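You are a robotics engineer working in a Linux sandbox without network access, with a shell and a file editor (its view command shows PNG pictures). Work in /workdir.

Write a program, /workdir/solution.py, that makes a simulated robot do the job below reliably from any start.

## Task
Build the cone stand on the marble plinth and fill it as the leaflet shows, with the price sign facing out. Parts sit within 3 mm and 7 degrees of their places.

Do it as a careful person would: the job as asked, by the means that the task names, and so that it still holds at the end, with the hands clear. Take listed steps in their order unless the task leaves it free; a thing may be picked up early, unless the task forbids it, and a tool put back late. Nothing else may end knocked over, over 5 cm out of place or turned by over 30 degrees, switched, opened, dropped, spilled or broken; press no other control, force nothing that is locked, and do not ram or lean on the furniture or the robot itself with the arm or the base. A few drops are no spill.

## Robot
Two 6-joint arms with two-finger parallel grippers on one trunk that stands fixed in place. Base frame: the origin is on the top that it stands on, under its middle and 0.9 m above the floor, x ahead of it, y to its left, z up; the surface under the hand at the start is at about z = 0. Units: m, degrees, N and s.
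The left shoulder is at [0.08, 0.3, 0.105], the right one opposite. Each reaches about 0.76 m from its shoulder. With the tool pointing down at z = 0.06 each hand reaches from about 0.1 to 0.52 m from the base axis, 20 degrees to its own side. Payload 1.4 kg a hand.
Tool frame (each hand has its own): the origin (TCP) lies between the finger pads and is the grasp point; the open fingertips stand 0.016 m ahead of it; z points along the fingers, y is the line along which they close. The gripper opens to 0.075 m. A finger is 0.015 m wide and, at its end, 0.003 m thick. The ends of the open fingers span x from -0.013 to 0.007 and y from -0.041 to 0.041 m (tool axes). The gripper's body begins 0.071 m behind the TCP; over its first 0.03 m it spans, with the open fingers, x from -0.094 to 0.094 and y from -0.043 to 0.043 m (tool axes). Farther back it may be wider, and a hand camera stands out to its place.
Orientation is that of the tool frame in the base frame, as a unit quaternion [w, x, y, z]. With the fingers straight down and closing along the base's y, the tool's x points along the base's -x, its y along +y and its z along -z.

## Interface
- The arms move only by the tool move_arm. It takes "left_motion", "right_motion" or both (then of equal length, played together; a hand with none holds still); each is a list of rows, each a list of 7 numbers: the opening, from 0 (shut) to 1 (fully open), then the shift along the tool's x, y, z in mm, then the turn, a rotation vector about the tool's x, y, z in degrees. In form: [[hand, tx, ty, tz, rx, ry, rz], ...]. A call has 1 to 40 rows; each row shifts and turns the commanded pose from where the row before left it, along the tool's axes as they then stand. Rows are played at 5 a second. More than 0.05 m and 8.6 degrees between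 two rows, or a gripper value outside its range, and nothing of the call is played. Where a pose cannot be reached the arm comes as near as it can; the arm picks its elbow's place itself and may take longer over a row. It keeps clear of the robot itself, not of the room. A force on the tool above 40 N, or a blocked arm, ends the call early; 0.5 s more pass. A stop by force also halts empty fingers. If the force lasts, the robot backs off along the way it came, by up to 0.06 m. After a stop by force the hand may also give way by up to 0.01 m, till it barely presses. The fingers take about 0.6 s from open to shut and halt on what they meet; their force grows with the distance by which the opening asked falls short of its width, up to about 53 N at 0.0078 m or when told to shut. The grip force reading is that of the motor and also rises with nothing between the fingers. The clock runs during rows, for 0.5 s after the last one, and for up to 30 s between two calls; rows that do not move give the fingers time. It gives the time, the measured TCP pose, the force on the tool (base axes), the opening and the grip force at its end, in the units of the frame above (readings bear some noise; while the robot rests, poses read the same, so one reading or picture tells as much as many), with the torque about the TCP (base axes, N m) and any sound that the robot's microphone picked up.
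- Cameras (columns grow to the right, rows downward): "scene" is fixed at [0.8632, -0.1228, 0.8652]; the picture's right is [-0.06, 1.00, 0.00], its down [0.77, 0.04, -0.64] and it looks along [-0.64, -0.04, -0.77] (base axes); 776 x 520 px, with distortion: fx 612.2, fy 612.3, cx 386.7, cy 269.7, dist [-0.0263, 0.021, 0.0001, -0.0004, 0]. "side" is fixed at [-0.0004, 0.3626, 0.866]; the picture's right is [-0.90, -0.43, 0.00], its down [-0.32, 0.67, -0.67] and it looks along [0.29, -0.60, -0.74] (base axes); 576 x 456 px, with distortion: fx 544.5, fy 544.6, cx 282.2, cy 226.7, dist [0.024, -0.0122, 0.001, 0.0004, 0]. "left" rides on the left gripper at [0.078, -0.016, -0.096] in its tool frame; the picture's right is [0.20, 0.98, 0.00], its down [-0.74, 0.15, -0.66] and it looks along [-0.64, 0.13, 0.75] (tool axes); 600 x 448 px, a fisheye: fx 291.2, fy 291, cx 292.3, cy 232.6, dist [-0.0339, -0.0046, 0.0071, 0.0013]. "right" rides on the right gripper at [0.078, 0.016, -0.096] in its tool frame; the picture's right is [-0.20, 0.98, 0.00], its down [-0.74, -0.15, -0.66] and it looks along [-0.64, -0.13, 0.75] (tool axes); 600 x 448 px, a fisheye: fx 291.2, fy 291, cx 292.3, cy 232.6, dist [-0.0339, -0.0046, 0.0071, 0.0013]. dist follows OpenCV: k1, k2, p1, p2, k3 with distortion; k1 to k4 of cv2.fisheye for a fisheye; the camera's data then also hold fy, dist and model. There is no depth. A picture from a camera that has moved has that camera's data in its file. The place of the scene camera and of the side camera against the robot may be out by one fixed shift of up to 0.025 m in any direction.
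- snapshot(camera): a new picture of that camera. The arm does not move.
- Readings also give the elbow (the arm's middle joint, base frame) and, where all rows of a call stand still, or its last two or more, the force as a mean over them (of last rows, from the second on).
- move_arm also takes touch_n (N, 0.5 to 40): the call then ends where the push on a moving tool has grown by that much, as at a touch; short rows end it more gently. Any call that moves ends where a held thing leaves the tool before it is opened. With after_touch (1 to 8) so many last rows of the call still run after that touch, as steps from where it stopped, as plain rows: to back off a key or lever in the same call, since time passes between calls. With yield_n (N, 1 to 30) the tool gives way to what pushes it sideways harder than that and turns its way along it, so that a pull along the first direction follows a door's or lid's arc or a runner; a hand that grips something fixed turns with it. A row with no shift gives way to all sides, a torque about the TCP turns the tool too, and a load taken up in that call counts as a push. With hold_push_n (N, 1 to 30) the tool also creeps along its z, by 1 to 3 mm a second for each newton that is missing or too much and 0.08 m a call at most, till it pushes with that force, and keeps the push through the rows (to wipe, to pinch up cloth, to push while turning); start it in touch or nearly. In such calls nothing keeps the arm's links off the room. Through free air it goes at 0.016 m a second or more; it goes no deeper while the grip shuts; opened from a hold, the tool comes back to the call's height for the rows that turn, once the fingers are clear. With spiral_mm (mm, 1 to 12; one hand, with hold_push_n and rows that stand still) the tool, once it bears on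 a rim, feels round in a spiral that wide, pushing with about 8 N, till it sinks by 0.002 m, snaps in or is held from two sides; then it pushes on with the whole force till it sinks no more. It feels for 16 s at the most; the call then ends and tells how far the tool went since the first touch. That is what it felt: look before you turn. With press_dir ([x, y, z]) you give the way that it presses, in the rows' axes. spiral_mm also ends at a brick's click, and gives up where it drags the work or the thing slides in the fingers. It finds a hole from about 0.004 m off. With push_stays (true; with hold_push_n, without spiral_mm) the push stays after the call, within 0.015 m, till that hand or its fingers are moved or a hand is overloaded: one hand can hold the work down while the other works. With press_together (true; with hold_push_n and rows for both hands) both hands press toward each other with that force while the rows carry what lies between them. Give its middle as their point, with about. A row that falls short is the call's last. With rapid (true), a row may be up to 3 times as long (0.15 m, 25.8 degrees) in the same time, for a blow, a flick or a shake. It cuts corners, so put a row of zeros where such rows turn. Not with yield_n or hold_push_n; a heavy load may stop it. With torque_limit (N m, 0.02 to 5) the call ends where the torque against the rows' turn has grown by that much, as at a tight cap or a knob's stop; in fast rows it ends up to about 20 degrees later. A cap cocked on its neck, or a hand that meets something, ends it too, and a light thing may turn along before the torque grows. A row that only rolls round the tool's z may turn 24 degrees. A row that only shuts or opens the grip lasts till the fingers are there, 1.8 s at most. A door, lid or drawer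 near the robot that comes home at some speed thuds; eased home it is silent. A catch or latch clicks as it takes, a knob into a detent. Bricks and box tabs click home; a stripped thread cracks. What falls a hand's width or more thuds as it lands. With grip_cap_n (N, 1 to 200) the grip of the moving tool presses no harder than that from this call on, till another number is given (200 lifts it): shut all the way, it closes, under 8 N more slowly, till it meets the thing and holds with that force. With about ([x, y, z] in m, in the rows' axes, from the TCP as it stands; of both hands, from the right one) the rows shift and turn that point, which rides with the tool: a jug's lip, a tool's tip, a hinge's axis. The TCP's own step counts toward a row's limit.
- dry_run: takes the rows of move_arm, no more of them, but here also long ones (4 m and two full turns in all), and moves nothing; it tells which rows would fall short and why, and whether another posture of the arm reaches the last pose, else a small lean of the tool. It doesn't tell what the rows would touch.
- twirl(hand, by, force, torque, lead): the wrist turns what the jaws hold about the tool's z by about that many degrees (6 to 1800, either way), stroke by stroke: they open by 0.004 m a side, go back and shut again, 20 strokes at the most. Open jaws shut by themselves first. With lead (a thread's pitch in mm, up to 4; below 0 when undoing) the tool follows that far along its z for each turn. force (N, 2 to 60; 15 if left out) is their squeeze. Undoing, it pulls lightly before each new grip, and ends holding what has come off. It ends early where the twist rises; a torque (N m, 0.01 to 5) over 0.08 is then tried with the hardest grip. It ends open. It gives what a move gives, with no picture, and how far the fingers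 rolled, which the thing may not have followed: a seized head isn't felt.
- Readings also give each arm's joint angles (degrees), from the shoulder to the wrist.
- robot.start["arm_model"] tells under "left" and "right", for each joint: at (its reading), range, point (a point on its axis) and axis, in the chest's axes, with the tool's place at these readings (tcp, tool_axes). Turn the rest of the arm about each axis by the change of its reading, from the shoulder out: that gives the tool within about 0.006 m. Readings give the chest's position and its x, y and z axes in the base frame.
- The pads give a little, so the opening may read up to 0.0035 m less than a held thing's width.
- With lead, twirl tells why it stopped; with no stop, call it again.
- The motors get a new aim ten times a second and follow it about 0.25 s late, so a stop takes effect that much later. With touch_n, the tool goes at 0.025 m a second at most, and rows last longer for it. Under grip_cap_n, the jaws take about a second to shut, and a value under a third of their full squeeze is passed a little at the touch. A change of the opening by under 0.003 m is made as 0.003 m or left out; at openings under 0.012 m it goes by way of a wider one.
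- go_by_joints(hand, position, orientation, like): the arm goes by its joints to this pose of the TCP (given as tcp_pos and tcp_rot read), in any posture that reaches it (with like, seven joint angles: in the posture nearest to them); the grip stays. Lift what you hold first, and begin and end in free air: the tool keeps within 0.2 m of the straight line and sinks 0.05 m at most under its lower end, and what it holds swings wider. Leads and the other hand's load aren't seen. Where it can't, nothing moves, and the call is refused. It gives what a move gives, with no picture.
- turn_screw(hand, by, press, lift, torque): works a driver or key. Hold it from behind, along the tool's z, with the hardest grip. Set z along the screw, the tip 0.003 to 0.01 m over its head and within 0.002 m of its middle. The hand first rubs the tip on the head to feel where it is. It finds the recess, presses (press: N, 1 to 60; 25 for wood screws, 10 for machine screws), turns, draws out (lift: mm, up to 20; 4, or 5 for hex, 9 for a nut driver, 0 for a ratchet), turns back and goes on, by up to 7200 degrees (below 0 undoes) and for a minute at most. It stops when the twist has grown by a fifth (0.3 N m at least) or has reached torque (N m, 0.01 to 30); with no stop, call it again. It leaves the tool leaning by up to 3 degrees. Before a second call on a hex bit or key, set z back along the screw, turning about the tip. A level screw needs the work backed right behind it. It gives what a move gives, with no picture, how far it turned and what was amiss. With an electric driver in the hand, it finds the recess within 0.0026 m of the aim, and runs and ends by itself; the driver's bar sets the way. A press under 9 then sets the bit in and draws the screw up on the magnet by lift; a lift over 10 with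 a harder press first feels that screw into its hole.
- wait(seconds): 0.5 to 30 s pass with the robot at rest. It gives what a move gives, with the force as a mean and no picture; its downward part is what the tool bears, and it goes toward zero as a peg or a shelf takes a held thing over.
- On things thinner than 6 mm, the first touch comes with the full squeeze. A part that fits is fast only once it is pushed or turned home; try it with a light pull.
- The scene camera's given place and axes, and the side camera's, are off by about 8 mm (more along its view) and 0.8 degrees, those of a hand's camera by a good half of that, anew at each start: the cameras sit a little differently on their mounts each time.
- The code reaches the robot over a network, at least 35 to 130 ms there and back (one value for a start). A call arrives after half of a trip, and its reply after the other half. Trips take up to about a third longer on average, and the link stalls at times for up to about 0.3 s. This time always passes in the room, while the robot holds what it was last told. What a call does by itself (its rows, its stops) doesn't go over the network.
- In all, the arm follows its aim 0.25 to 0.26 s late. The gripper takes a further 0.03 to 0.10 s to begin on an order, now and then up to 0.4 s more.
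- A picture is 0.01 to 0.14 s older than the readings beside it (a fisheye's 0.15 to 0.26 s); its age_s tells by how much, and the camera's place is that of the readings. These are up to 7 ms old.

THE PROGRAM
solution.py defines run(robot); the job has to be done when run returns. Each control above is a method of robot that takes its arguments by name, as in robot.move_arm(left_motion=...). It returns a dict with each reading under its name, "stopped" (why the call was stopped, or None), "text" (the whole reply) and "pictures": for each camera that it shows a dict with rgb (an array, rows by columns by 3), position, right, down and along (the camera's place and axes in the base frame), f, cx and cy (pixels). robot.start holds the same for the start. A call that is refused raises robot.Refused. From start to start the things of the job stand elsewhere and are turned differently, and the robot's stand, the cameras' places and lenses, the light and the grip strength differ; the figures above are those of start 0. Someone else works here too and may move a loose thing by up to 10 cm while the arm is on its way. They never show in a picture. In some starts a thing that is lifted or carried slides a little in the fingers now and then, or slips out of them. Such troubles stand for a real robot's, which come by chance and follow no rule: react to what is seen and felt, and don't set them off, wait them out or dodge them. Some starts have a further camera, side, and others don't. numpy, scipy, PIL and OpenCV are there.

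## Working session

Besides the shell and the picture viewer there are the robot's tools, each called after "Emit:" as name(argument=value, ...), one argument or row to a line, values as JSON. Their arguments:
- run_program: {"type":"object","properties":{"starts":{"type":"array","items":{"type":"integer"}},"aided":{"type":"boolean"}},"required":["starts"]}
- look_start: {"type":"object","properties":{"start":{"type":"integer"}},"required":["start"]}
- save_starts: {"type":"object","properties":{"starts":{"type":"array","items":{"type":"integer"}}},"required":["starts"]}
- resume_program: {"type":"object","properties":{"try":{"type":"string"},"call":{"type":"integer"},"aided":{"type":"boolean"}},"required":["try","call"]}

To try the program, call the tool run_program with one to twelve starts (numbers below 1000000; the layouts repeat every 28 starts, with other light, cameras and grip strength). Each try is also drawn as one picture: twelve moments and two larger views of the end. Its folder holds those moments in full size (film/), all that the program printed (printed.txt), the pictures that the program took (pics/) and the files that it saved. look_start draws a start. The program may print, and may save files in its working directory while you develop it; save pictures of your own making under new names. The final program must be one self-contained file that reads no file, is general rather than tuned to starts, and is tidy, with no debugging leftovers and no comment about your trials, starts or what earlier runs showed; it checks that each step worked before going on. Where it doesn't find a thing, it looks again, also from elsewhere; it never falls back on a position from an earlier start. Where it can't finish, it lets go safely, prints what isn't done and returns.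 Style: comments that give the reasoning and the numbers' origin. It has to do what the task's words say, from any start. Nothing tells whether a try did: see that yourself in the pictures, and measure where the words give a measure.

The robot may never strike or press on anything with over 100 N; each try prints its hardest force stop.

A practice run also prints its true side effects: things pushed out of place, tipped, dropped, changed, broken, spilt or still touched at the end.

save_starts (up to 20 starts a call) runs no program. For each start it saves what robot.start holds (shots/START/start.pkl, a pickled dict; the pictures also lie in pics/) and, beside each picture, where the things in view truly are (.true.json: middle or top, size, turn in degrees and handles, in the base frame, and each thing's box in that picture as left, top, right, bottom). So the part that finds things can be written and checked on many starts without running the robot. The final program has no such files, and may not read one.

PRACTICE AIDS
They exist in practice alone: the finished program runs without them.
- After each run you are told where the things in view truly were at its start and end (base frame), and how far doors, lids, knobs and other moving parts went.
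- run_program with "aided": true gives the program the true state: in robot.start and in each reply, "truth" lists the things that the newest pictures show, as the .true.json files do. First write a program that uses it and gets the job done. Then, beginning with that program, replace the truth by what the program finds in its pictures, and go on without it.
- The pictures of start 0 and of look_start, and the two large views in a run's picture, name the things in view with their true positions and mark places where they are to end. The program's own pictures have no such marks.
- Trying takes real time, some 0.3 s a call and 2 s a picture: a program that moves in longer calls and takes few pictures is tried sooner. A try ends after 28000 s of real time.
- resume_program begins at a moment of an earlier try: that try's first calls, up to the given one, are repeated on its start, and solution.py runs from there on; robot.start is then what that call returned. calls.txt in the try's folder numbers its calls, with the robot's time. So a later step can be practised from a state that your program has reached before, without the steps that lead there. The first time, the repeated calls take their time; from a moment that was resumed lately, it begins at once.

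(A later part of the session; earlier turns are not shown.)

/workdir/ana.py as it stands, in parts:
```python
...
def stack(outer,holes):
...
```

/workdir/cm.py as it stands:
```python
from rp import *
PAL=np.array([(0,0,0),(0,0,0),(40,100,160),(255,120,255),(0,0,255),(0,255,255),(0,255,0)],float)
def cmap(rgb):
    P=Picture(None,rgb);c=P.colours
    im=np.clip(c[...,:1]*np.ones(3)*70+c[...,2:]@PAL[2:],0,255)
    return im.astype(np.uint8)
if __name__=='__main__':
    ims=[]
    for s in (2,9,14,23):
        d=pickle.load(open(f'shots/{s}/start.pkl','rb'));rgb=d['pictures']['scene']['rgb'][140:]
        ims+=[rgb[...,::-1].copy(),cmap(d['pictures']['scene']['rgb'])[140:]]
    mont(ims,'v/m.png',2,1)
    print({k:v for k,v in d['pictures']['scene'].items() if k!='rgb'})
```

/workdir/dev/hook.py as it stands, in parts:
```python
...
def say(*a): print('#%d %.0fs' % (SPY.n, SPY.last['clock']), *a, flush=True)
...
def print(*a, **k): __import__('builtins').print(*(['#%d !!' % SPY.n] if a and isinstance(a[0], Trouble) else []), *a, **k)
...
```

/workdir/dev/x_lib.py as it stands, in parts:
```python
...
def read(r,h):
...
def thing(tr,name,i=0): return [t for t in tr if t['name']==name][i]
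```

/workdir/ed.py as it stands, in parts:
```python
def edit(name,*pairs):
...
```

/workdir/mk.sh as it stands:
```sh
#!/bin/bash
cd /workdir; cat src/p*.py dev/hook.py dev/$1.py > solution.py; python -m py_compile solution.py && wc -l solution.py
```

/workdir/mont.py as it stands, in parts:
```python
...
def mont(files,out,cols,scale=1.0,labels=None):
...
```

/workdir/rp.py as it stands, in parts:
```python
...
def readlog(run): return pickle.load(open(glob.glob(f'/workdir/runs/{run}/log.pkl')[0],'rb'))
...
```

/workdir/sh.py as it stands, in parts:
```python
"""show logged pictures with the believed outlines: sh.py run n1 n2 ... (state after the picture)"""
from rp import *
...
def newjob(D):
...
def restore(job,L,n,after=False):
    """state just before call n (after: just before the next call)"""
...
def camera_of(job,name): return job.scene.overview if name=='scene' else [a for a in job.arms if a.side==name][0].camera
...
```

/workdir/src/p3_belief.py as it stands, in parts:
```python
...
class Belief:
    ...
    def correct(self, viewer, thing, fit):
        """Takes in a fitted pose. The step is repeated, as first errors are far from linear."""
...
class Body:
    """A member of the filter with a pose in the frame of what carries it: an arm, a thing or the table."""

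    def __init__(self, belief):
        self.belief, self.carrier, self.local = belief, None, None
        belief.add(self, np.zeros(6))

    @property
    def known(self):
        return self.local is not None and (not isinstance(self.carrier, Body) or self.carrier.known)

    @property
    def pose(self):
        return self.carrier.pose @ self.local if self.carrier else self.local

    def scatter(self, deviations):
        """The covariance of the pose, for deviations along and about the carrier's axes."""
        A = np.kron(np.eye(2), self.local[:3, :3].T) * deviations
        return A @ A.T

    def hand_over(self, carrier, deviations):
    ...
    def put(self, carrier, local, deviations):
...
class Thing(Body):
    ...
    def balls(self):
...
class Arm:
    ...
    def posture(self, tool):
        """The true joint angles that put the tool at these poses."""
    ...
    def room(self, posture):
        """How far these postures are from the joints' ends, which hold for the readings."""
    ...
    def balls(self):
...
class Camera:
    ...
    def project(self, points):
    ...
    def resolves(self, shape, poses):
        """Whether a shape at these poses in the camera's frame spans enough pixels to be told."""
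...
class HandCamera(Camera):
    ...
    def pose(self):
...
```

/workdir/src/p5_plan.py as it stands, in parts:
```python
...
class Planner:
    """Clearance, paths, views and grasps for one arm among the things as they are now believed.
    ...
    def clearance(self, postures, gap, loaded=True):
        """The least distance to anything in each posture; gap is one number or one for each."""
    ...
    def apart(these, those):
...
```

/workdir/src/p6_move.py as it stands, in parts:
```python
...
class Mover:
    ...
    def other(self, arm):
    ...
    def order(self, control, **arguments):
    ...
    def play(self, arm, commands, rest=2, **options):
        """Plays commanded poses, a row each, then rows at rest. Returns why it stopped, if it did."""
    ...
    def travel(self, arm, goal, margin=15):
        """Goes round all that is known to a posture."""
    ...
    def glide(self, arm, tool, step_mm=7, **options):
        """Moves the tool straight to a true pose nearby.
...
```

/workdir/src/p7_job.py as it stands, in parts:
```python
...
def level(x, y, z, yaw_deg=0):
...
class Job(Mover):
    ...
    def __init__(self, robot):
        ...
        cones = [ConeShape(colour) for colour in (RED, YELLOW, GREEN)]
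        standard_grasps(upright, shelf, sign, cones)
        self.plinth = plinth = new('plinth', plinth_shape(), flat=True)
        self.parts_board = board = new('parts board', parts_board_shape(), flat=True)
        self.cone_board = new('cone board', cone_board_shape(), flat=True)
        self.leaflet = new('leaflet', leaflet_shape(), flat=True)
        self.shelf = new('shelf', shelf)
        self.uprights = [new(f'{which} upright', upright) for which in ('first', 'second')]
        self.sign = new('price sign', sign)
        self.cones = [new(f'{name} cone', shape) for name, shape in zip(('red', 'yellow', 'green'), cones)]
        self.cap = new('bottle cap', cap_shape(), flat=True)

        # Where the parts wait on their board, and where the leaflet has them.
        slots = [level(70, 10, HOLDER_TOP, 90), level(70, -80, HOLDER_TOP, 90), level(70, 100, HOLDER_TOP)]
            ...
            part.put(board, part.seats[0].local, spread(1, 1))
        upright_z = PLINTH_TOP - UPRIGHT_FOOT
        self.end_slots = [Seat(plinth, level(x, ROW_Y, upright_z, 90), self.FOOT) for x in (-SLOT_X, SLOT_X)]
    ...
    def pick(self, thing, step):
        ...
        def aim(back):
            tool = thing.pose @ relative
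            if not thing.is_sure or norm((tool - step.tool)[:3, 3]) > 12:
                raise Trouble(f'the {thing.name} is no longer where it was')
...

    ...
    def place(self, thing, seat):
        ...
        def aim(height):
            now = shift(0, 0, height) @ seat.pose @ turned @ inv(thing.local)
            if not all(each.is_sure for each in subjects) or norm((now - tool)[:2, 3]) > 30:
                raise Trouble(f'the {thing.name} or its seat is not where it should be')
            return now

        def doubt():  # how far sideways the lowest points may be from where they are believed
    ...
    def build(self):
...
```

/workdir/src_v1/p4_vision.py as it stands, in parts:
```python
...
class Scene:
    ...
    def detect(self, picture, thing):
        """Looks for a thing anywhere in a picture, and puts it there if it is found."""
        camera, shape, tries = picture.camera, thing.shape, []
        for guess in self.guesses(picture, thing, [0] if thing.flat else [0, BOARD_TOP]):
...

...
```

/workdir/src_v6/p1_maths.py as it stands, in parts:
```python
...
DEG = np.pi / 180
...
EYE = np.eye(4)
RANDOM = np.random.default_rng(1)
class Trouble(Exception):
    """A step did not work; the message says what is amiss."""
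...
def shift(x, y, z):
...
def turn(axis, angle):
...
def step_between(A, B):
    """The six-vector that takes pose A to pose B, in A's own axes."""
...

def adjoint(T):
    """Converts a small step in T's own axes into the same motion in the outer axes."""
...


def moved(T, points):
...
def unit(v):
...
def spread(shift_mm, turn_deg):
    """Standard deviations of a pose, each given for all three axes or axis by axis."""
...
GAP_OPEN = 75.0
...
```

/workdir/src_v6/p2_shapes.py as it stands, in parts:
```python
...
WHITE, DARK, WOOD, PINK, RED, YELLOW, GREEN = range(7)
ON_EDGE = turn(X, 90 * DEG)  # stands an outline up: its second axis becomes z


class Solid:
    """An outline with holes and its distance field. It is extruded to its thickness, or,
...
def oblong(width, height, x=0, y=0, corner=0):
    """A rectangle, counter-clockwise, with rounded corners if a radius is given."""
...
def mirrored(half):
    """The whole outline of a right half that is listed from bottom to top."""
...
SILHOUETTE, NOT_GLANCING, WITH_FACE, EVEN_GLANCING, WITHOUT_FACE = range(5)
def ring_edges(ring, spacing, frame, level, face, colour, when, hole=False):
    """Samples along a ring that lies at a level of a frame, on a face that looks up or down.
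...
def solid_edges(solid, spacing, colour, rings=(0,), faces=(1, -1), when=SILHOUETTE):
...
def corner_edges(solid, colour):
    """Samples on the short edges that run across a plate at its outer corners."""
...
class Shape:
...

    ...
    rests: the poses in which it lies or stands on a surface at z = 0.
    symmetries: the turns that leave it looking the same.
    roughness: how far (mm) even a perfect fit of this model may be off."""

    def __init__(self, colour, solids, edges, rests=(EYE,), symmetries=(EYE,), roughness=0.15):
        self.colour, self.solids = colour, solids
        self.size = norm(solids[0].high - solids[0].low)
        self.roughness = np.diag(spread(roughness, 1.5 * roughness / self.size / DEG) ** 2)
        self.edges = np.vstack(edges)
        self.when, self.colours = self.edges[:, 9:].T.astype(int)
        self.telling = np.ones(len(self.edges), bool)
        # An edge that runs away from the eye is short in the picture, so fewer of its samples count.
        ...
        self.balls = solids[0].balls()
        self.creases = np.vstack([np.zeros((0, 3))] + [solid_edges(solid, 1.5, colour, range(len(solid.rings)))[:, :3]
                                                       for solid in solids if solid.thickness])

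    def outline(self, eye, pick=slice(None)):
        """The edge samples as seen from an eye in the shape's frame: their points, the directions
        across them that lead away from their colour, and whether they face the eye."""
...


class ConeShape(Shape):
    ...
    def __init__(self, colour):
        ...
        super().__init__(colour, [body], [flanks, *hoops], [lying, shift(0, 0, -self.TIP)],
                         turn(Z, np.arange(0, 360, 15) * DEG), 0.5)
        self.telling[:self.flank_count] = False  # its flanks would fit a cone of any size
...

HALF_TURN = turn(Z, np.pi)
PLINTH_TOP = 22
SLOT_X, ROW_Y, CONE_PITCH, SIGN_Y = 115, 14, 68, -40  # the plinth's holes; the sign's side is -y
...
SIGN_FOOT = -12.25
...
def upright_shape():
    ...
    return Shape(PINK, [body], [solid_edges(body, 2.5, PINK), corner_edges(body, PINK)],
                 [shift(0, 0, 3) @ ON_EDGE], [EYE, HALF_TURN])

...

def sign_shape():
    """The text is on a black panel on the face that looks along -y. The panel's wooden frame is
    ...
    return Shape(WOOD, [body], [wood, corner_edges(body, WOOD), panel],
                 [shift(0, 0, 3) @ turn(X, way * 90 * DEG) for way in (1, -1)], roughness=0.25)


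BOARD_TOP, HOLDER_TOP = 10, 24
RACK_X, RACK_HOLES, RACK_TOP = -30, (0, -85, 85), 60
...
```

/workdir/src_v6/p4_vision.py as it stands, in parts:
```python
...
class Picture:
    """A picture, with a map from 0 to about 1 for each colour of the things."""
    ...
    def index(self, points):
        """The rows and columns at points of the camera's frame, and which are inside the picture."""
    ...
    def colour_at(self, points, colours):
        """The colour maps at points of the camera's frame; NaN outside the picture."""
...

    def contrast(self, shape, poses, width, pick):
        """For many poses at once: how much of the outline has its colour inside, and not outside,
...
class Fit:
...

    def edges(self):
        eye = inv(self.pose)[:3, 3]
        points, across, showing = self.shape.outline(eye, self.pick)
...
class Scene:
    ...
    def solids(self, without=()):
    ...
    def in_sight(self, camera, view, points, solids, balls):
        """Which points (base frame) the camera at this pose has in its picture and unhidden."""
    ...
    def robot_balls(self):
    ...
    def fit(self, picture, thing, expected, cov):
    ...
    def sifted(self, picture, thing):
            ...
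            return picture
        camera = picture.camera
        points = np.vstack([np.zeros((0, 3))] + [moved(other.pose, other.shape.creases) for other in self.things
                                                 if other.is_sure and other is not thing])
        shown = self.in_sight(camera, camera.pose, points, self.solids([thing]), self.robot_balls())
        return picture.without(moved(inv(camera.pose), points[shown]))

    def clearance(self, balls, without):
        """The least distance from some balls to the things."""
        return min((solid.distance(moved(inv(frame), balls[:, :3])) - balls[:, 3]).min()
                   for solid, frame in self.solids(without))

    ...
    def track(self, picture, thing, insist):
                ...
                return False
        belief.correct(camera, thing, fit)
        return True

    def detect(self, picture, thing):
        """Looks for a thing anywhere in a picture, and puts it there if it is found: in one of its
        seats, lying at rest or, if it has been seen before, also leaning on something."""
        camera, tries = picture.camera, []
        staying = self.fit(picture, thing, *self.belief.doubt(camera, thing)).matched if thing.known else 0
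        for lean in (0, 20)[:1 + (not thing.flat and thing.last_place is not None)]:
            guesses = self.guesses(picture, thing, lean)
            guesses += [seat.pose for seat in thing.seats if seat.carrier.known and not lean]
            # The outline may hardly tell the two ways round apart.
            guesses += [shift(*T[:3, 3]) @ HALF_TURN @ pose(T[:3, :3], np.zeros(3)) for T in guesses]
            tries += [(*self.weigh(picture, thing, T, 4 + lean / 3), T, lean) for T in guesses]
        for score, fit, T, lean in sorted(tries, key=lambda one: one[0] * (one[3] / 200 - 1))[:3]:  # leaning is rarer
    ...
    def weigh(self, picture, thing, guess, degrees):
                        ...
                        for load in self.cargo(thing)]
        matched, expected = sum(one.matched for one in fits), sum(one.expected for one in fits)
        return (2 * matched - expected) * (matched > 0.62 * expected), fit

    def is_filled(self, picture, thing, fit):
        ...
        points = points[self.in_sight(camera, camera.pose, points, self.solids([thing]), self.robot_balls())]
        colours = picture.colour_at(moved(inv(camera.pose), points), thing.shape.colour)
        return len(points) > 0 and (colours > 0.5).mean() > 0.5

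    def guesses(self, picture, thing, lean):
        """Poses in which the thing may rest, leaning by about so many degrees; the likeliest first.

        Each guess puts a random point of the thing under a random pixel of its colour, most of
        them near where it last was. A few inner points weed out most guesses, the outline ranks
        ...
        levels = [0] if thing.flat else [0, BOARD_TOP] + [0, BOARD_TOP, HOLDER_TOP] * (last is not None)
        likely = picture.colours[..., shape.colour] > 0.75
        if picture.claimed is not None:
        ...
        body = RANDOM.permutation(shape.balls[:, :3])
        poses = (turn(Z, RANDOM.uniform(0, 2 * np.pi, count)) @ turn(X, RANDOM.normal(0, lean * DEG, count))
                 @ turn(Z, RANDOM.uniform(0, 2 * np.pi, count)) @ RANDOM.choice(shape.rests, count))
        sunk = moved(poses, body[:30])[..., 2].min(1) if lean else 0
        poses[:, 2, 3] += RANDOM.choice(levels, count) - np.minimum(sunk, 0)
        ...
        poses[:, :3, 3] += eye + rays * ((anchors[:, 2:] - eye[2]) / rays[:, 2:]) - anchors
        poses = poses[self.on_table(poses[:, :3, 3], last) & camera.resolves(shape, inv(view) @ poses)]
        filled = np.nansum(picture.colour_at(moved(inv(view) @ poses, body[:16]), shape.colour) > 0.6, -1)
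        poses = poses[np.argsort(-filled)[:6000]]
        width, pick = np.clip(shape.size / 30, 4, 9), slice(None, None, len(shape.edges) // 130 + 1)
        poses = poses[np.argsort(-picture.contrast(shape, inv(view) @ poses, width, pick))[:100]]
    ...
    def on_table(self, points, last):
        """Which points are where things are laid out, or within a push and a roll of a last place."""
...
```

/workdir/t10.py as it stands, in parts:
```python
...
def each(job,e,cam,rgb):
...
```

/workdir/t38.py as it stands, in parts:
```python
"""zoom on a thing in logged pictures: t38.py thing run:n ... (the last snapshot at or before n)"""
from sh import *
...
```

```bash
cd /workdir && cp -r src src_v7 && cat ed.py && cat > e2.py <<'E'
from ed import edit
edit('p2',
'''    symmetries: the turns that leave it looking the same.
    roughness: how far (mm) even a perfect fit of this model may be off."""

    def __init__(self, colour, solids, edges, rests=(EYE,), symmetries=(EYE,), roughness=0.15):
        self.colour, self.solids = colour, solids
''','''    symmetries: the turns that leave it looking the same.
    twin: the turn that leaves it looking most nearly the same.
    front: the colour of the face that looks along -y, if it has one of its own.
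    roughness: how far (mm) even a perfect fit of this model may be off."""

    def __init__(self, colour, solids, edges, rests=(EYE,), symmetries=(EYE,), twin=HALF_TURN, front=None,
                 roughness=0.15):
        self.colour, self.solids, self.twin = colour, solids, twin
        self.front = colour if front is None else front
''',
'''    def outline(self, eye, pick=slice(None)):
        """The edge samples as seen''','''    def colour_toward(self, eye):
        return np.where(eye[..., 1] < 0, self.front, self.colour)

    def outline(self, eye, pick=slice(None)):
        """The edge samples as seen''',
'''                         turn(Z, np.arange(0, 360, 15) * DEG), 0.5)''',
'''                         turn(Z, np.arange(0, 360, 15) * DEG), inv(lying) @ HALF_TURN @ lying, roughness=0.5)''',
'''HALF_TURN = turn(Z, np.pi)
PLINTH_TOP''','''PLINTH_TOP''',
'''becomes z
''','''becomes z
HALF_TURN = turn(Z, np.pi)
''',
'''[EYE, HALF_TURN])''','''[EYE, HALF_TURN], twin=turn(Y, np.pi))''',
'''for way in (1, -1)], roughness=0.25)''','''for way in (1, -1)],
                 twin=shift(0, 0, 2 * 6.75) @ turn(Y, np.pi), front=DARK, roughness=0.25)''')
edit('p4',
'''    def edges(self):
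        eye''','''    @property
    def score(self):
        return 2 * self.matched - self.expected

    def edges(self):
        eye''',
'''        belief.correct(camera, thing, fit)
        return True
''','''        belief.correct(camera, thing, fit)
        if insist and thing.last_spot is not None:  # a search may have taken it the wrong way round
            twin = self.fit(picture, thing, fit.pose @ thing.shape.twin, np.diag(spread(1, 1) ** 2))
            if twin.share > 0.85 and twin.score > fit.score + 15:
                thing.put(thing.carrier, thing.local @ thing.shape.twin, thing.leeway)
        return True
''',
'''        camera, tries = picture.camera, []''','''        camera, shape, tries = picture.camera, thing.shape, []''',
'''            guesses = self.guesses(picture, thing, lean)
''','''            guesses = [T for colour in {shape.colour, shape.front} for T in self.guesses(picture, thing, colour, lean)]
''',
'''            # The outline may hardly tell the two ways round apart.
            guesses += [shift(*T[:3, 3]) @ HALF_TURN @ pose(T[:3, :3], np.zeros(3)) for T in guesses]
''','''            guesses += [T @ shape.twin for T in guesses]
''',
'''        matched, expected = sum(one.matched for one in fits), sum(one.expected for one in fits)
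        return (2 * matched - expected) * (matched > 0.62 * expected), fit
''','''        matched, expected = sum(one.matched for one in fits), sum(one.expected for one in fits)
        return sum(one.score for one in fits) * (matched > 0.62 * expected), fit
''',
'''points), thing.shape.colour)
''','''points), thing.shape.colour_toward(inv(fit.pose)[:3, 3]))
''',
'''    def guesses(self, picture, thing, lean):
        """Poses in which the thing may rest, leaning by about so many degrees; the likeliest first.

        Each guess puts a random point of the thing under a random pixel of its colour, most of''',
'''    def guesses(self, picture, thing, colour, lean):
        """Poses in which the thing may rest, showing this colour and leaning by about so many degrees.

        Each guess puts a random point of the thing under a random pixel of that colour, most of''',
'''picture.colours[..., shape.colour] > 0.75''','''picture.colours[..., colour] > 0.75''',
'''        poses = (turn(Z, RANDOM.uniform(0, 2 * np.pi, count)) @ turn(X, RANDOM.normal(0, lean * DEG, count))
                 @ turn(Z, RANDOM.uniform(0, 2 * np.pi, count)) @ RANDOM.choice(shape.rests, count))
''','''        poses = RANDOM.choice(shape.rests, count)
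        if lean:  # it may even have stayed standing on an edge
            poses[::4] = ON_EDGE @ turn(Z, RANDOM.integers(4, size=count // 4) * np.pi / 2) @ poses[::4]
        poses = (turn(Z, RANDOM.uniform(0, 2 * np.pi, count)) @ turn(X, RANDOM.normal(0, lean * DEG, count))
                 @ turn(Z, RANDOM.uniform(0, 2 * np.pi, count)) @ poses)
''',
'''        poses = poses[self.on_table(poses[:, :3, 3], last) & camera.resolves(shape, inv(view) @ poses)]
        filled = np.nansum(picture.colour_at(moved(inv(view) @ poses, body[:16]), shape.colour) > 0.6, -1)
''','''        poses = poses[self.on_table(poses[:, :3, 3], last) & camera.resolves(shape, inv(view) @ poses)
                      & (shape.colour_toward((inv(poses) @ view)[:, :3, 3]) == colour)]
        filled = np.nansum(picture.colour_at(moved(inv(view) @ poses, body[:16]), colour) > 0.6, -1)
''')
edit('p1',
'''def adjoint(T):''','''def is_near(A, B, mm):
    """Whether two poses are within so many mm and 30 degrees of each other."""
    step = step_between(A, B)
    return norm(step[:3]) < mm and norm(step[3:]) < 30 * DEG


def adjoint(T):''')
edit('p7',
'''if not thing.is_sure or norm((tool - step.tool)[:3, 3]) > 12:''','''if not (thing.is_sure and is_near(tool, step.tool, 12)):''',
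'''            now = shift(0, 0, height) @ seat.pose @ turned @ inv(thing.local)
            if not all(each.is_sure for each in subjects) or norm((now - tool)[:2, 3]) > 30:
                raise Trouble(f'the {thing.name} or its seat is not where it should be')
            return now
''','''            seated = seat.pose @ turned @ inv(thing.local)
            if not (all(each.is_sure for each in subjects) and is_near(seated, tool, 30 + release)):
                raise Trouble(f'the {thing.name} or its seat is not where it should be')
            return shift(0, 0, height) @ seated
''')
E
python e2.py; export OMP_NUM_THREADS=1 OPENBLAS_NUM_THREADS=1; python t29.py 015_start267 price 520 551 557 562 | cut -c1-250
```

```text
def edit(name,*pairs):
    import glob
    p=glob.glob('/workdir/src/%s*.py'%name)[0] if len(name)==2 else name;s=open(p).read()
    for a,b in zip(pairs[::2],pairs[1::2]):
        assert s.count(a)==1,(s.count(a),a)
        s=s.replace(a,b)
    open(p,'w').write(s)
[ 243.4 -533.9]
551 det [290.6  60.3  12.8] [0.06, -0.12, -0.99] ['63/73', '41/45', '56/63'] 0.3+3.7s
551 det [305.   58.9  27.3] [0.02, 0.01, -1.0] ['71/89', '73/90'] 0.3+3.6s
551 det [305.9  59.3  28.6] [0.03, -0.01, -1.0] ['76/92'] 0.3+3.5s
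551 det [294.7  62.5  13.5] [0.02, -0.1, -0.99] ['77/86', '44/54', '42/44'] 0.3+3.1s
551 det [ 367.4 -478.4   12.9] [0.09, -0.34, 0.93] ['74/85'] 0.3+3.3s
557 det False False [] 0.2+3.7s
557 det [ 357.6 -457.2   17. ] [-0.28, 0.96, -0.01] ['89/106', '74/95'] 0.2+4.1s
557 det [ 365.7 -450.3   10.8] [-0.19, 0.98, 0.1] ['58/78'] 0.2+4.2s
557 det [ 369.9 -446.9   18.9] [-0.23, 0.97, 0.01] ['51/65', '65/78'] 0.2+4.0s
557 det [ 365.8 -450.3   24.3] [-0.25, 0.97, 0.03] ['64/78'] 0.2+3.8s
562 det False False [] 0.1+3.6s
562 det [ 353.5 -463.8   12.2] [-0.24, 0.97, 0.03] ['41/48', '53/70', '38/46', '49/51'] 0.1+3.8s
562 det False False [] 0.1+3.5s
562 det [ 356.9 -464.2   32.7] [-0.26, 0.97, 0.04] ['44/50', '52/57'] 0.1+3.6s
562 det [ 361.  -467.4   10.9] [-0.3, 0.95, -0.05] ['47/51', '50/53', '41/50', '47/50', '45/49', '50/52'] 0.1+3.4s
```

View /workdir/v/m.png

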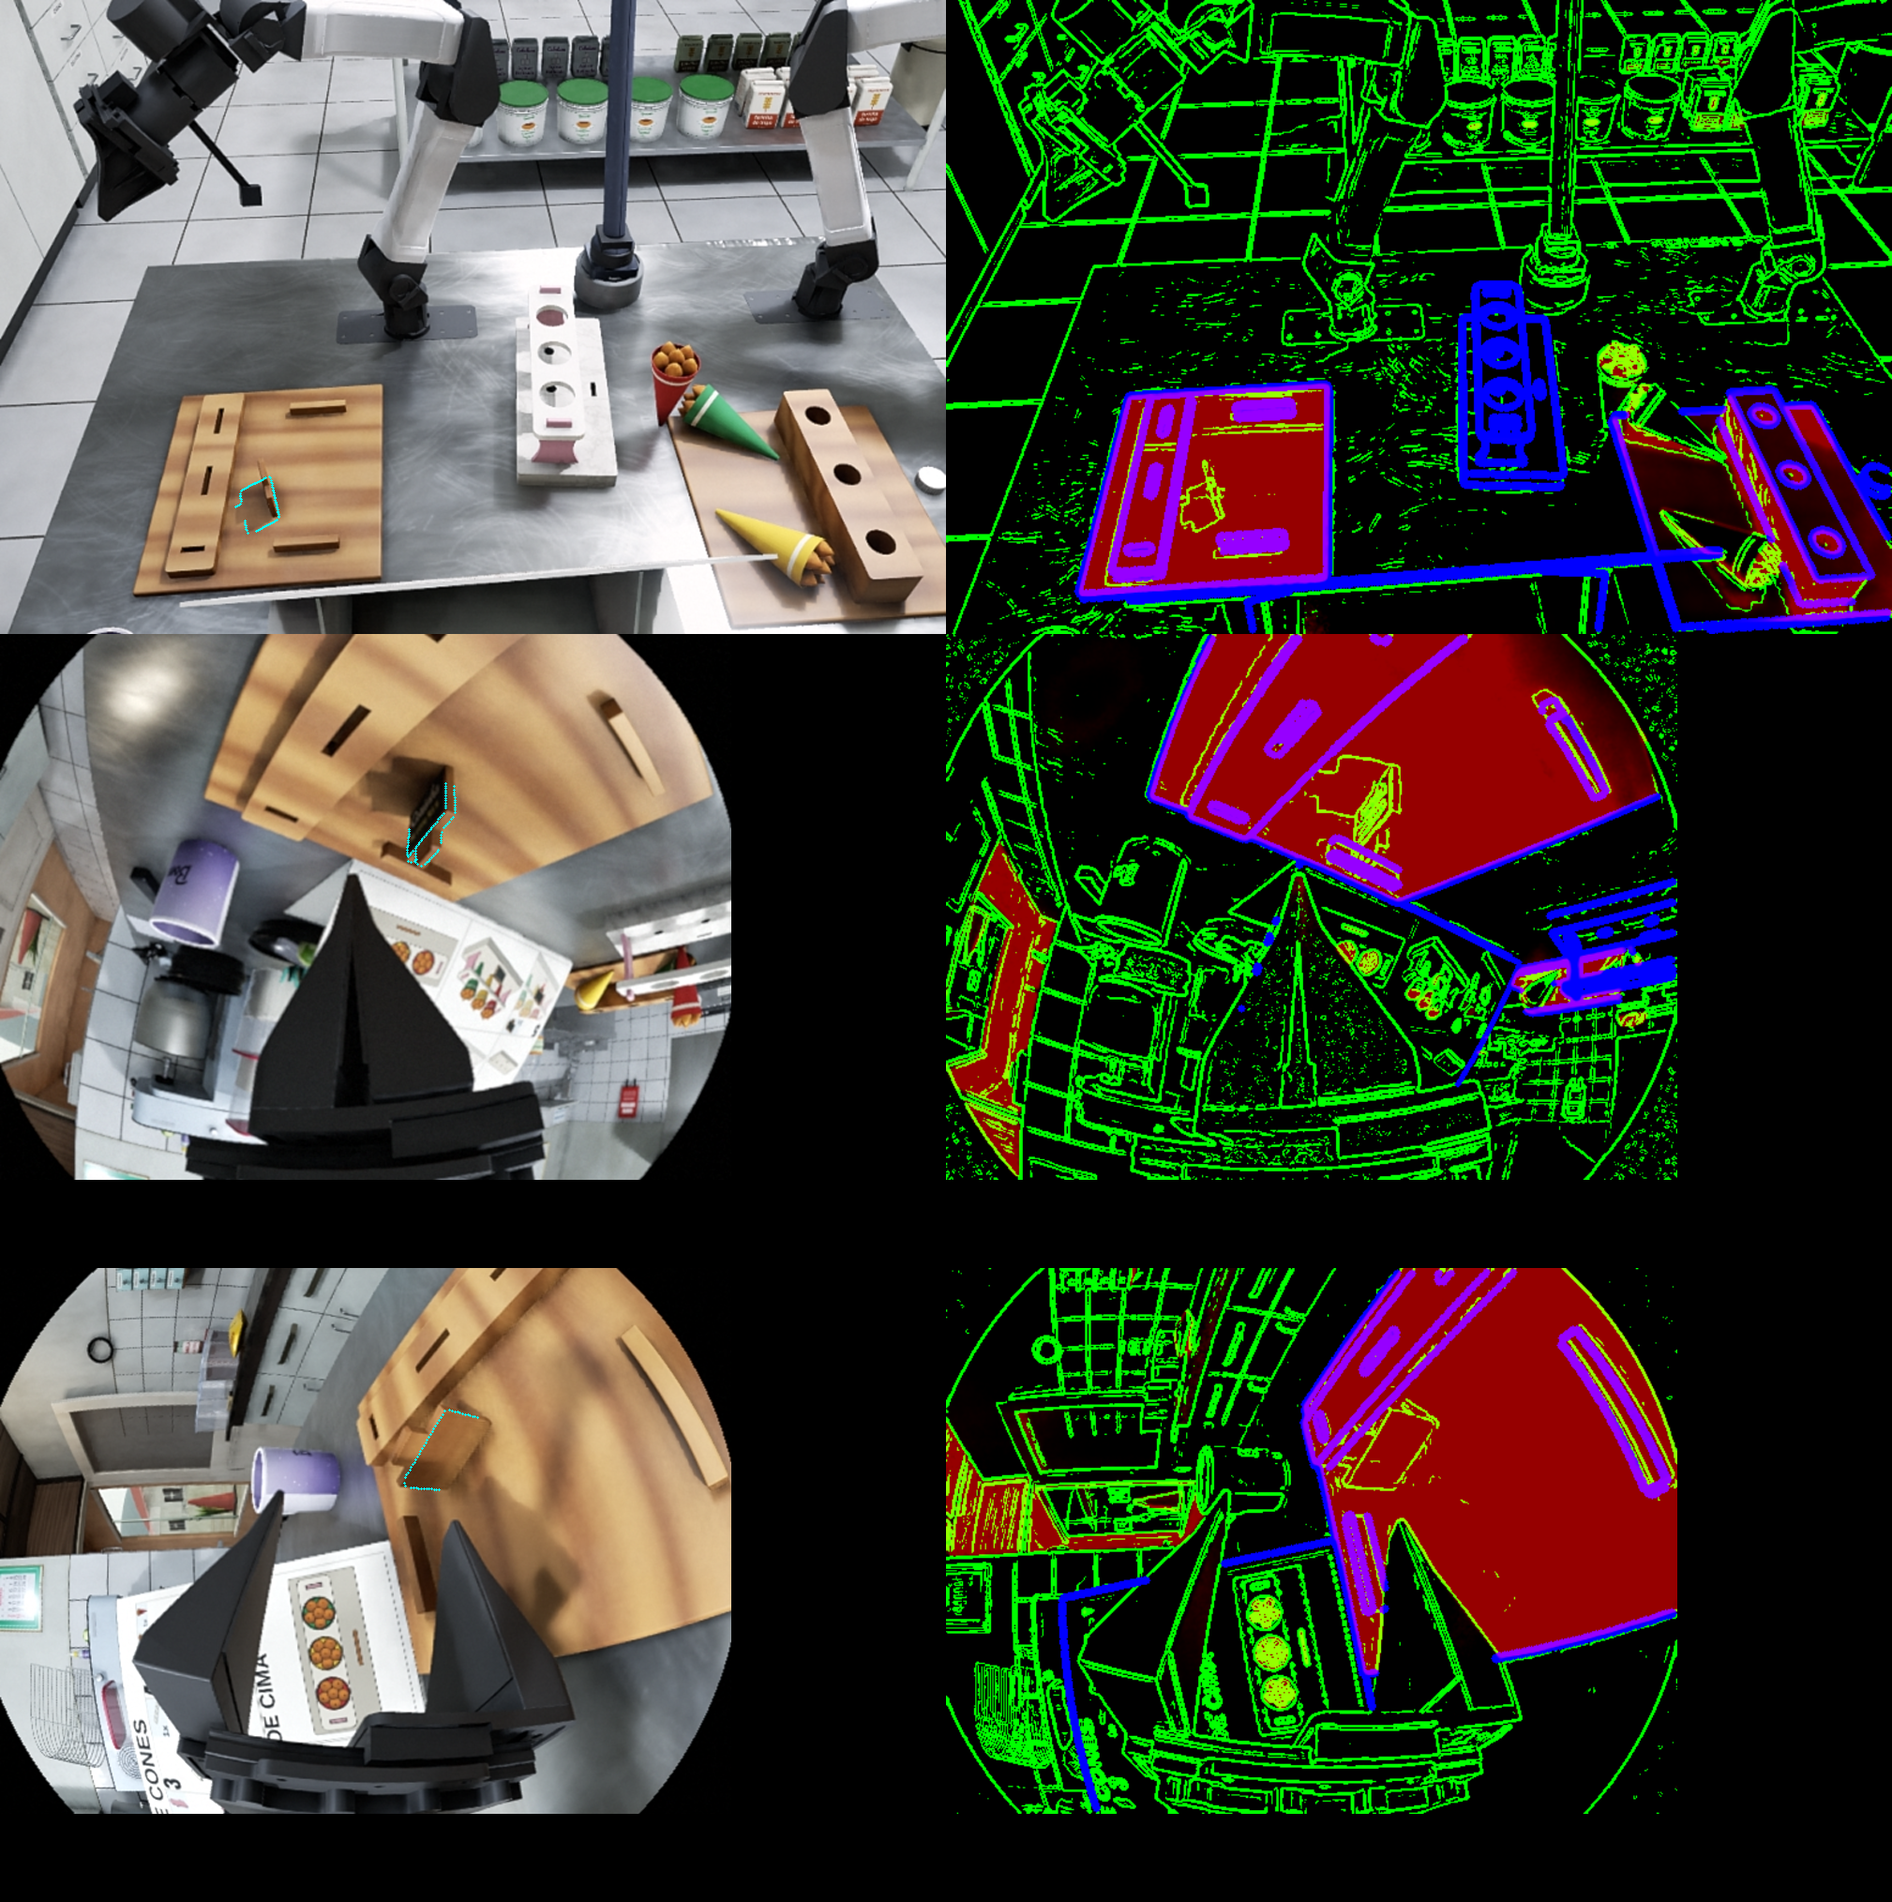

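```bash
cd /workdir && export OMP_NUM_THREADS=1 OPENBLAS_NUM_THREADS=1 && cat > t40.py <<'E'
"""rectified views of the sign's front"""
from sh import *
ims=[]
for run in sys.argv[1:]:
    D=readlog(run);L=D['log'];job=newjob(D);S=job.scene;t=job.sign;c_=[]
    for e in L[:-1]:
        if e['call']!='snapshot' or 'price sign' not in e['things'] or e['n']<20: continue
        restore(job,L,e['n'],True)
        if not t.known or t.misses: continue
        c=e['kw']['camera'];cam=camera_of(job,c);T=inv(cam.pose)@t.pose;eye=inv(T)[:3,3]
        if unit(eye)[1]>-.5 or norm(eye)>450: continue
        P=moved(t.pose,t.shape.balls[:,:3]*[1,0,1]-3.2*Y)
        if S.in_sight(cam,cam.pose,P,S.solids([t]),S.robot_balls()).mean()<.7: continue
        c_.append((norm(eye),e['n']))
    c_.sort()
    for d,n in [c_[0],c_[len(c_)//2],c_[-1]] if c_ else []:
        restore(job,L,n,True);e=L[n-1];c=e['kw']['camera'];cam=camera_of(job,c);T=inv(cam.pose)@t.pose;P=Picture(cam,e['r']['pictures'][c]['rgb'])
        x,z=np.meshgrid(np.arange(-34,34,.25),np.arange(30,-30,-.25));px=cam.project(moved(T,np.stack([x,0*x-3,z],-1).reshape(-1,3))).reshape(*x.shape,2)
        im=cv2.remap(np.ascontiguousarray(e['r']['pictures'][c]['rgb'][...,::-1]),px,None,cv2.INTER_CUBIC);B=t.shape.balls[:,:3];v=P.colour_at(moved(T,B),DARK)[B[:,2]>SIGN_FOOT]
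        cv2.putText(im,'%s %d %.2f'%(run[-3:],d,np.nanmedian(v)),(5,235),0,.6,(0,255,255),2);ims.append(im)
mont(ims,'v/m.png',6)
E
python t40.py 013_start228 013_start242 013_start243 013_start248 012_start214 012_start204 012_start198 012_start217 015_start271 015_start267
```

```text
(no output)
```

View /workdir/v/m.png

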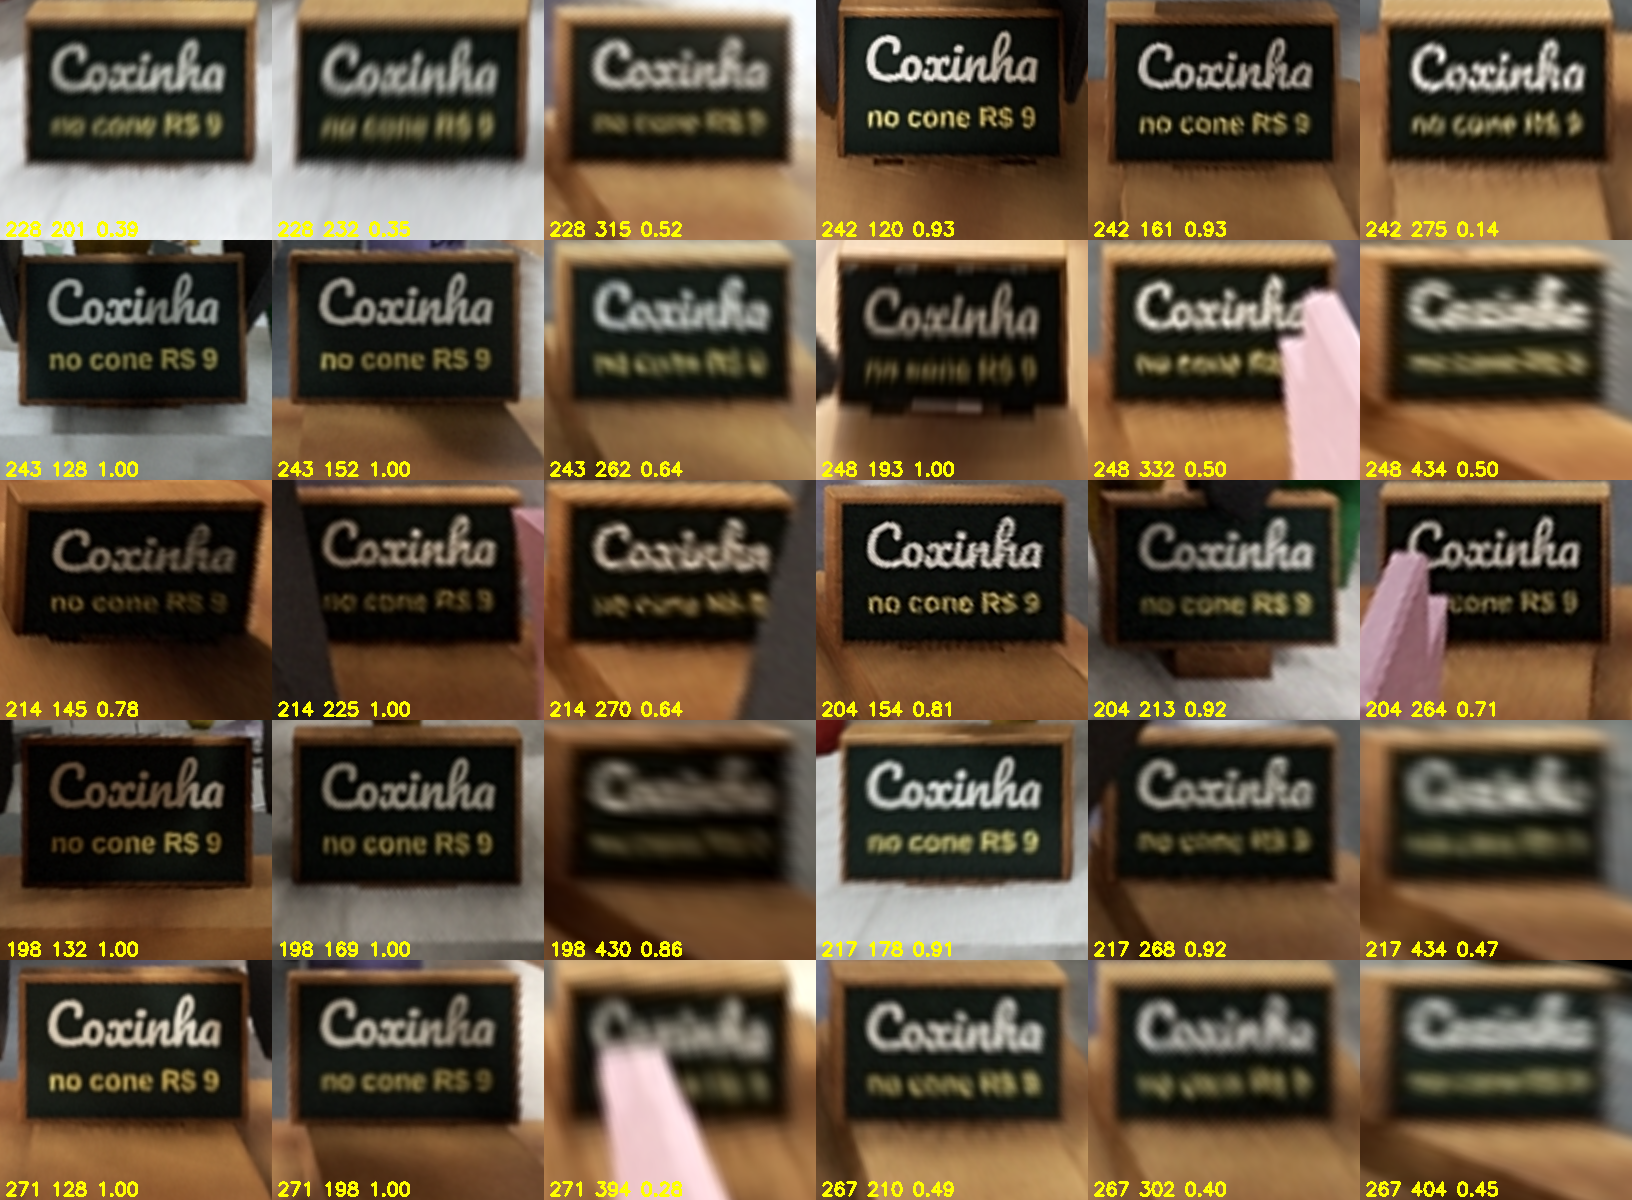

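```bash
cd /workdir && cat > e3.py <<'E'
from ed import edit
edit('p2',
'''    front: the colour of the face that looks along -y, if it has one of its own.
''','''    patches: for each colour that it may turn to the eye, inner points with weights; a point
    whose weight is negative lacks the colour.
''',
'''twin=HALF_TURN, front=None,
                 roughness=0.15):''','''twin=HALF_TURN, roughness=0.15):''',
'''        self.front = colour if front is None else front
''','',
'''        self.creases = ''','''        self.patches = {colour: np.c_[self.balls[:, :3], np.ones(len(self.balls))]}
        self.creases = ''',
'''        return np.where(eye[..., 1] < 0, self.front, self.colour)
''','''        return self.colour
''')
s=open('src/p2_shapes.py').read()
a=s.index('def sign_shape():');b=s.index('BOARD_TOP, HOLDER_TOP')
s=s[:a]+'''class SignShape(Shape):
    """The text is on a black panel on the face that looks along -y. The panel's wooden frame is
    1.5 mm wide and looks black too in shade, so the middle of the frame serves as its edge.
    At a glancing angle, the varnish mirrors what lies beyond it."""
    PANEL_Z = 6.75

    def __init__(self):
        body = Solid([mirrored([(12, -25.75), (12, SIGN_FOOT), (29, SIGN_FOOT), (29, 25.75)])], 6, ON_EDGE)
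        wood = solid_edges(body, 2.2, WOOD, when=NOT_GLANCING)
        wood[(wood[:, 1] < 0) & (wood[:, 2] > SIGN_FOOT - 0.1), 9] = WITHOUT_FACE
        panel = ring_edges(oblong(56.5, 36.5, 0, self.PANEL_Z), 2.2, ON_EDGE, 3, 1, DARK, EVEN_GLANCING)
        super().__init__(WOOD, [body], [wood, corner_edges(body, WOOD), panel],
                         [shift(0, 0, 3) @ turn(X, way * 90 * DEG) for way in (1, -1)],
                         twin=shift(0, 0, 2 * self.PANEL_Z) @ turn(Y, np.pi), roughness=0.25)
        # The white row of text between blank ones tells the panel from a dark table or a shadow.
        self.patches[DARK] = np.array([(x, -3, z, weight) for z, weight in ((13, -1.5), (6, 1), (-6.5, 1))
                                       for x in np.linspace(-19, 19, 10)])

    def colour_toward(self, eye):
        return np.where(eye[..., 1] < 0, DARK, WOOD)


'''+s[b:]
open('src/p2_shapes.py','w').write(s)
edit('p7','sign_shape()','SignShape()')
edit('p4',
'for colour in {shape.colour, shape.front} for','for colour in shape.patches for',
'''        camera = picture.camera
        points = moved(camera.pose @ fit.pose, thing.shape.balls[:, :3])
        for other in self.things:
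            if other is not thing and other.known and not other.misses and other.shape.colour == thing.shape.colour:
                if norm(other.pose[:3, 3] - (camera.pose @ fit.pose)[:3, 3]) < 0.25 * min(thing.shape.size, other.shape.size):
                    return False
        points = points[self.in_sight(camera, camera.pose, points, self.solids([thing]), self.robot_balls())]
        colours = picture.colour_at(moved(inv(camera.pose), points), thing.shape.colour_toward(inv(fit.pose)[:3, 3]))
        return len(points) > 0 and (colours > 0.5).mean() > 0.5
''','''        camera, shape, T = picture.camera, thing.shape, picture.camera.pose @ fit.pose
        for other in self.things:
            if other is not thing and other.known and not other.misses and other.shape.colour == shape.colour:
                if norm((other.pose - T)[:3, 3]) < 0.25 * min(shape.size, other.shape.size):
                    return False
        colour = int(shape.colour_toward(inv(fit.pose)[:3, 3]))
        patch = shape.patches[colour]
        patch = patch[self.in_sight(camera, camera.pose, moved(T, patch[:, :3]), self.solids([thing]), self.robot_balls())]
        return picture.fill(patch, colour, fit.pose) > 0.5 * (patch[:, 3] > 0).sum()
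''',
'''    def contrast(self, shape''','''    def fill(self, patch, colour, poses):
        """The summed weights of those points of a patch that have a colour, for each pose."""
        return (self.colour_at(moved(poses, patch[:, :3]), colour) > 0.55) @ patch[:, 3]

    def contrast(self, shape''',
'''        filled = np.nansum(picture.colour_at(moved(inv(view) @ poses, body[:16]), colour) > 0.6, -1)
        poses = poses[np.argsort(-filled)[:6000]]
''','''        patch = RANDOM.permutation(shape.patches[colour])[:24]
        poses = poses[np.argsort(-picture.fill(patch, colour, inv(view) @ poses))[:6000 if colour != DARK else 1500]]
''')
E
python e3.py; grep -n "sign_shape" *.py src/*.py dev/*.py | head; export OMP_NUM_THREADS=1 OPENBLAS_NUM_THREADS=1; cat > t41.py <<'E'
"""fill test on the sign's front in logged pictures"""
from sh import *
for run in sys.argv[1:]:
    D=readlog(run);L=D['log'];job=newjob(D);S=job.scene;t=job.sign;out=[]
    for e in L[:-1]:
        if e['call']!='snapshot' or 'price sign' not in e['things'] or e['n']<20: continue
        restore(job,L,e['n'],True)
        if not t.known or t.misses: continue
        c=e['kw']['camera'];cam=camera_of(job,c);T=inv(cam.pose)@t.pose;eye=inv(T)[:3,3];pa=t.shape.patches[DARK]
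        if unit(eye)[1]>-.3 or not cam.resolves(t.shape,T): continue
        if S.in_sight(cam,cam.pose,moved(t.pose,pa[:,:3]),S.solids([t]),S.robot_balls()).mean()<.99: continue
        P=Picture(cam,e['r']['pictures'][c]['rgb']);f=S.fit(P,t,T,np.diag(spread(1,1)**2))
        out.append('%d:%.2f'%(norm(eye),P.fill(pa,DARK,f.pose)/20))
    print(run,*sorted(out),flush=True)
E
python t41.py 013_start228 013_start242 013_start243 013_start248 012_start214 & python t41.py 012_start204 012_start198 012_start217 015_start271 015_start267; wait;  python t29.py 015_start267 price 520 551 | cut -c1-250
```

```text
e3.py:17:a=s.index('def sign_shape():');b=s.index('BOARD_TOP, HOLDER_TOP')
e3.py:42:edit('p7','sign_shape()','SignShape()')
solution.py:452:def sign_shape():
solution.py:1655:        upright, shelf, sign = upright_shape(), shelf_shape(), sign_shape()
t2.py:17:sg=S.new('sign',sign_shape());sg.put(pb,at(70,100,36.5,0),spread(1,1))
t4.py:7:U,SH,SG=upright_shape(),shelf_shape(),sign_shape();CS=[ConeShape(c) for c in (RED,YELLOW,GREEN)]
013_start228 197:0.72 201:0.85 216:0.93 232:0.78 281:0.78 315:0.93 553:1.00 565:1.00
012_start204 154:0.93 176:0.78 197:0.78 199:0.68 202:0.62 205:0.78 206:0.85 206:0.93 209:0.93 210:0.93 210:0.93 213:0.85 213:0.93 215:0.93 222:0.78 223:0.70 225:0.70 233:0.93 238:0.93 239:0.93 241:0.93 243:0.93 248:0.78 248:0.93 253:0.70 258:0.93 260:0.93 453:0.85 456:0.93 462:0.93 476:0.93 482:0.93 483:0.93
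013_start242 120:0.85 121:0.78 121:0.78 121:0.85 121:0.85 121:0.85 145:0.85 153:0.65 161:0.78 162:0.93 174:0.85 194:0.93 208:0.93 227:0.93 237:0.93 244:0.93 252:0.93 267:0.85 275:0.93 289:0.57 489:0.93 494:0.85 497:0.93 498:0.93 502:0.85
012_start198 132:0.62 132:0.78 133:0.40 133:0.40 133:0.40 133:0.47 133:0.47 133:0.47 133:0.47 133:0.55 134:0.78 134:0.93 135:0.85 135:0.85 135:0.85 135:0.93 153:0.85 156:0.93 157:0.93 160:0.85 169:0.85 170:0.85 173:0.88 174:0.93 175:0.85 194:0.38 195:0.70 207:0.93 211:0.93 220:0.78 232:0.93 236:0.93 241:0.93 247:0.93 261:0.93 345:0.72 413:0.70 420:0.47 420:0.55 420:0.55 421:0.78 425:0.47 430:0.62 461:1.00 488:0.93 488:1.00
013_start243 128:0.55 129:0.62 129:0.62 129:0.70 129:0.70 130:0.70 152:0.47 159:0.93 165:0.78 167:0.70 172:0.68 177:0.55 201:0.93 255:0.85 261:0.93 262:0.93 269:0.93 352:0.93 358:0.93 362:0.93 364:0.93 372:0.93 490:0.85 509:1.00
012_start217 165:0.23 178:0.93 180:0.85 205:0.93 212:0.88 212:0.93 215:0.93 218:0.93 251:0.93 254:0.42 256:0.88 260:0.93 266:0.93 268:0.93 269:0.93 272:0.93 272:0.93 275:0.93 278:0.93 289:0.93 392:1.00 410:0.93 414:0.93 414:0.93 415:0.93 418:0.93 434:1.00 474:0.65 476:1.00 493:1.00 523:0.85
013_start248 180:0.75 193:0.57 225:0.78 260:0.93 277:0.93 423:0.95 426:0.85 426:0.90 434:0.93 443:0.80 447:0.80 459:0.95 502:0.85
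015_start271 128:0.78 129:0.85 152:0.85 167:0.93 170:0.93 181:0.62 184:0.88 198:0.85 286:0.78 353:1.00 354:0.93 358:0.93 358:0.93 358:0.93 358:0.93 376:0.95 500:0.85 511:0.85 547:1.00
012_start214 145:0.40 176:0.93 211:0.93 225:0.78 237:0.85 239:0.78 270:0.93 503:1.00 507:1.00 508:1.00 508:1.00 510:0.93 512:1.00 513:1.00 517:1.00 528:0.93 557:1.00
015_start267 161:0.93 182:0.47 197:0.62 210:0.93 224:0.50 233:0.35 243:0.93 248:0.72 302:0.93 312:0.93 388:1.00 404:0.93 529:0.90 548:0.95 550:1.00 553:1.00 555:0.95 556:1.00 557:0.85 558:1.00
[ 243.4 -533.9]
551 det [ 364.3 -480.3    6.1] [0.07, -0.46, 0.88] ['53/55'] 0.4+3.2s
551 det [ 368.  -478.5   14.1] [0.09, -0.33, 0.94] ['69/83'] 0.3+3.7s
551 det [ 358.4 -481.1    1.7] [0.12, -0.4, 0.91] ['55/73', '72/86'] 0.3+3.3s
551 det [ 368.3 -481.2   13.5] [0.01, -0.33, 0.95] ['61/82', '46/47'] 0.3+3.6s
551 det [ 366.4 -478.5   12.3] [0.1, -0.4, 0.91] ['65/78', '45/55'] 0.4+3.8s
```

```bash
cd /workdir && cat > e4.py <<'E'
from ed import edit
edit('p4',
'''        seen = set()
        for thing in self.things:
            if thing.known:''','''        seen = set()
        fresh = [thing for thing in subjects if not (thing.confirmed or thing.carrier)]  # may yet be bettered
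        for thing in self.things:
            if thing.known:''',
'''            if astray and not thing.held and self.detect''','''            if (astray or thing in fresh) and not thing.held and self.detect''')
E
python e4.py; cat > dev/m6.py <<'E'
# recovery practice with the sign alone: it is let go three times, over random spots and tilted at random
def drop(job, arm, up, rng):
    t = arm.held; P = Planner(job.scene, arm)
    for _ in range(3000):
        y = rng.uniform(-560, 60) if arm.side == 'right' else rng.uniform(-60, 450)
        T = level(rng.uniform(220, 460), y, rng.uniform(55, 110), rng.uniform(0, 360)) @ turn(X, rng.uniform(25, 90) * DEG * (-1 if up else 1))
        q = arm.posture(T @ inv(t.local))
        if arm.room(q) > 8 * DEG and P.clearance(q[None], GAP_OPEN)[0] > 12: break
    else: return say('no drop pose')
    job.travel(arm, q); say('DROP', t.name, t.pose[:3, 3], 'front z %.1f' % -t.pose[2, 1])
    arm.grip = 1; job.order(job.robot.move_arm, **{arm.side + '_motion': [[1, 0, 0, 0, 0, 0, 0]] * 4})
    arm.held = None; job.glide(arm, shift(0, 0, 60) @ arm.pose); arm.held = t; arm.grip = 0
    job.play(arm, [], 6)
def main(job):
    rng = np.random.default_rng(int(abs(job.arms[0].pose[0, 3]) * 1000)); left = [True, False, True]
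    pick = job.pick
    def pick_(thing, step):
        pick(thing, step)
        if left: job.failures.clear(); job.halts.clear(); drop(job, step.arm, left.pop(), rng)
    job.pick = pick_; job.next_part = lambda: None if job.sign in job.done else job.sign
    job.review = lambda: job.done.update(job.goals)
    job.build()
E
./mk.sh m6
```

```text
2249 solution.py
```

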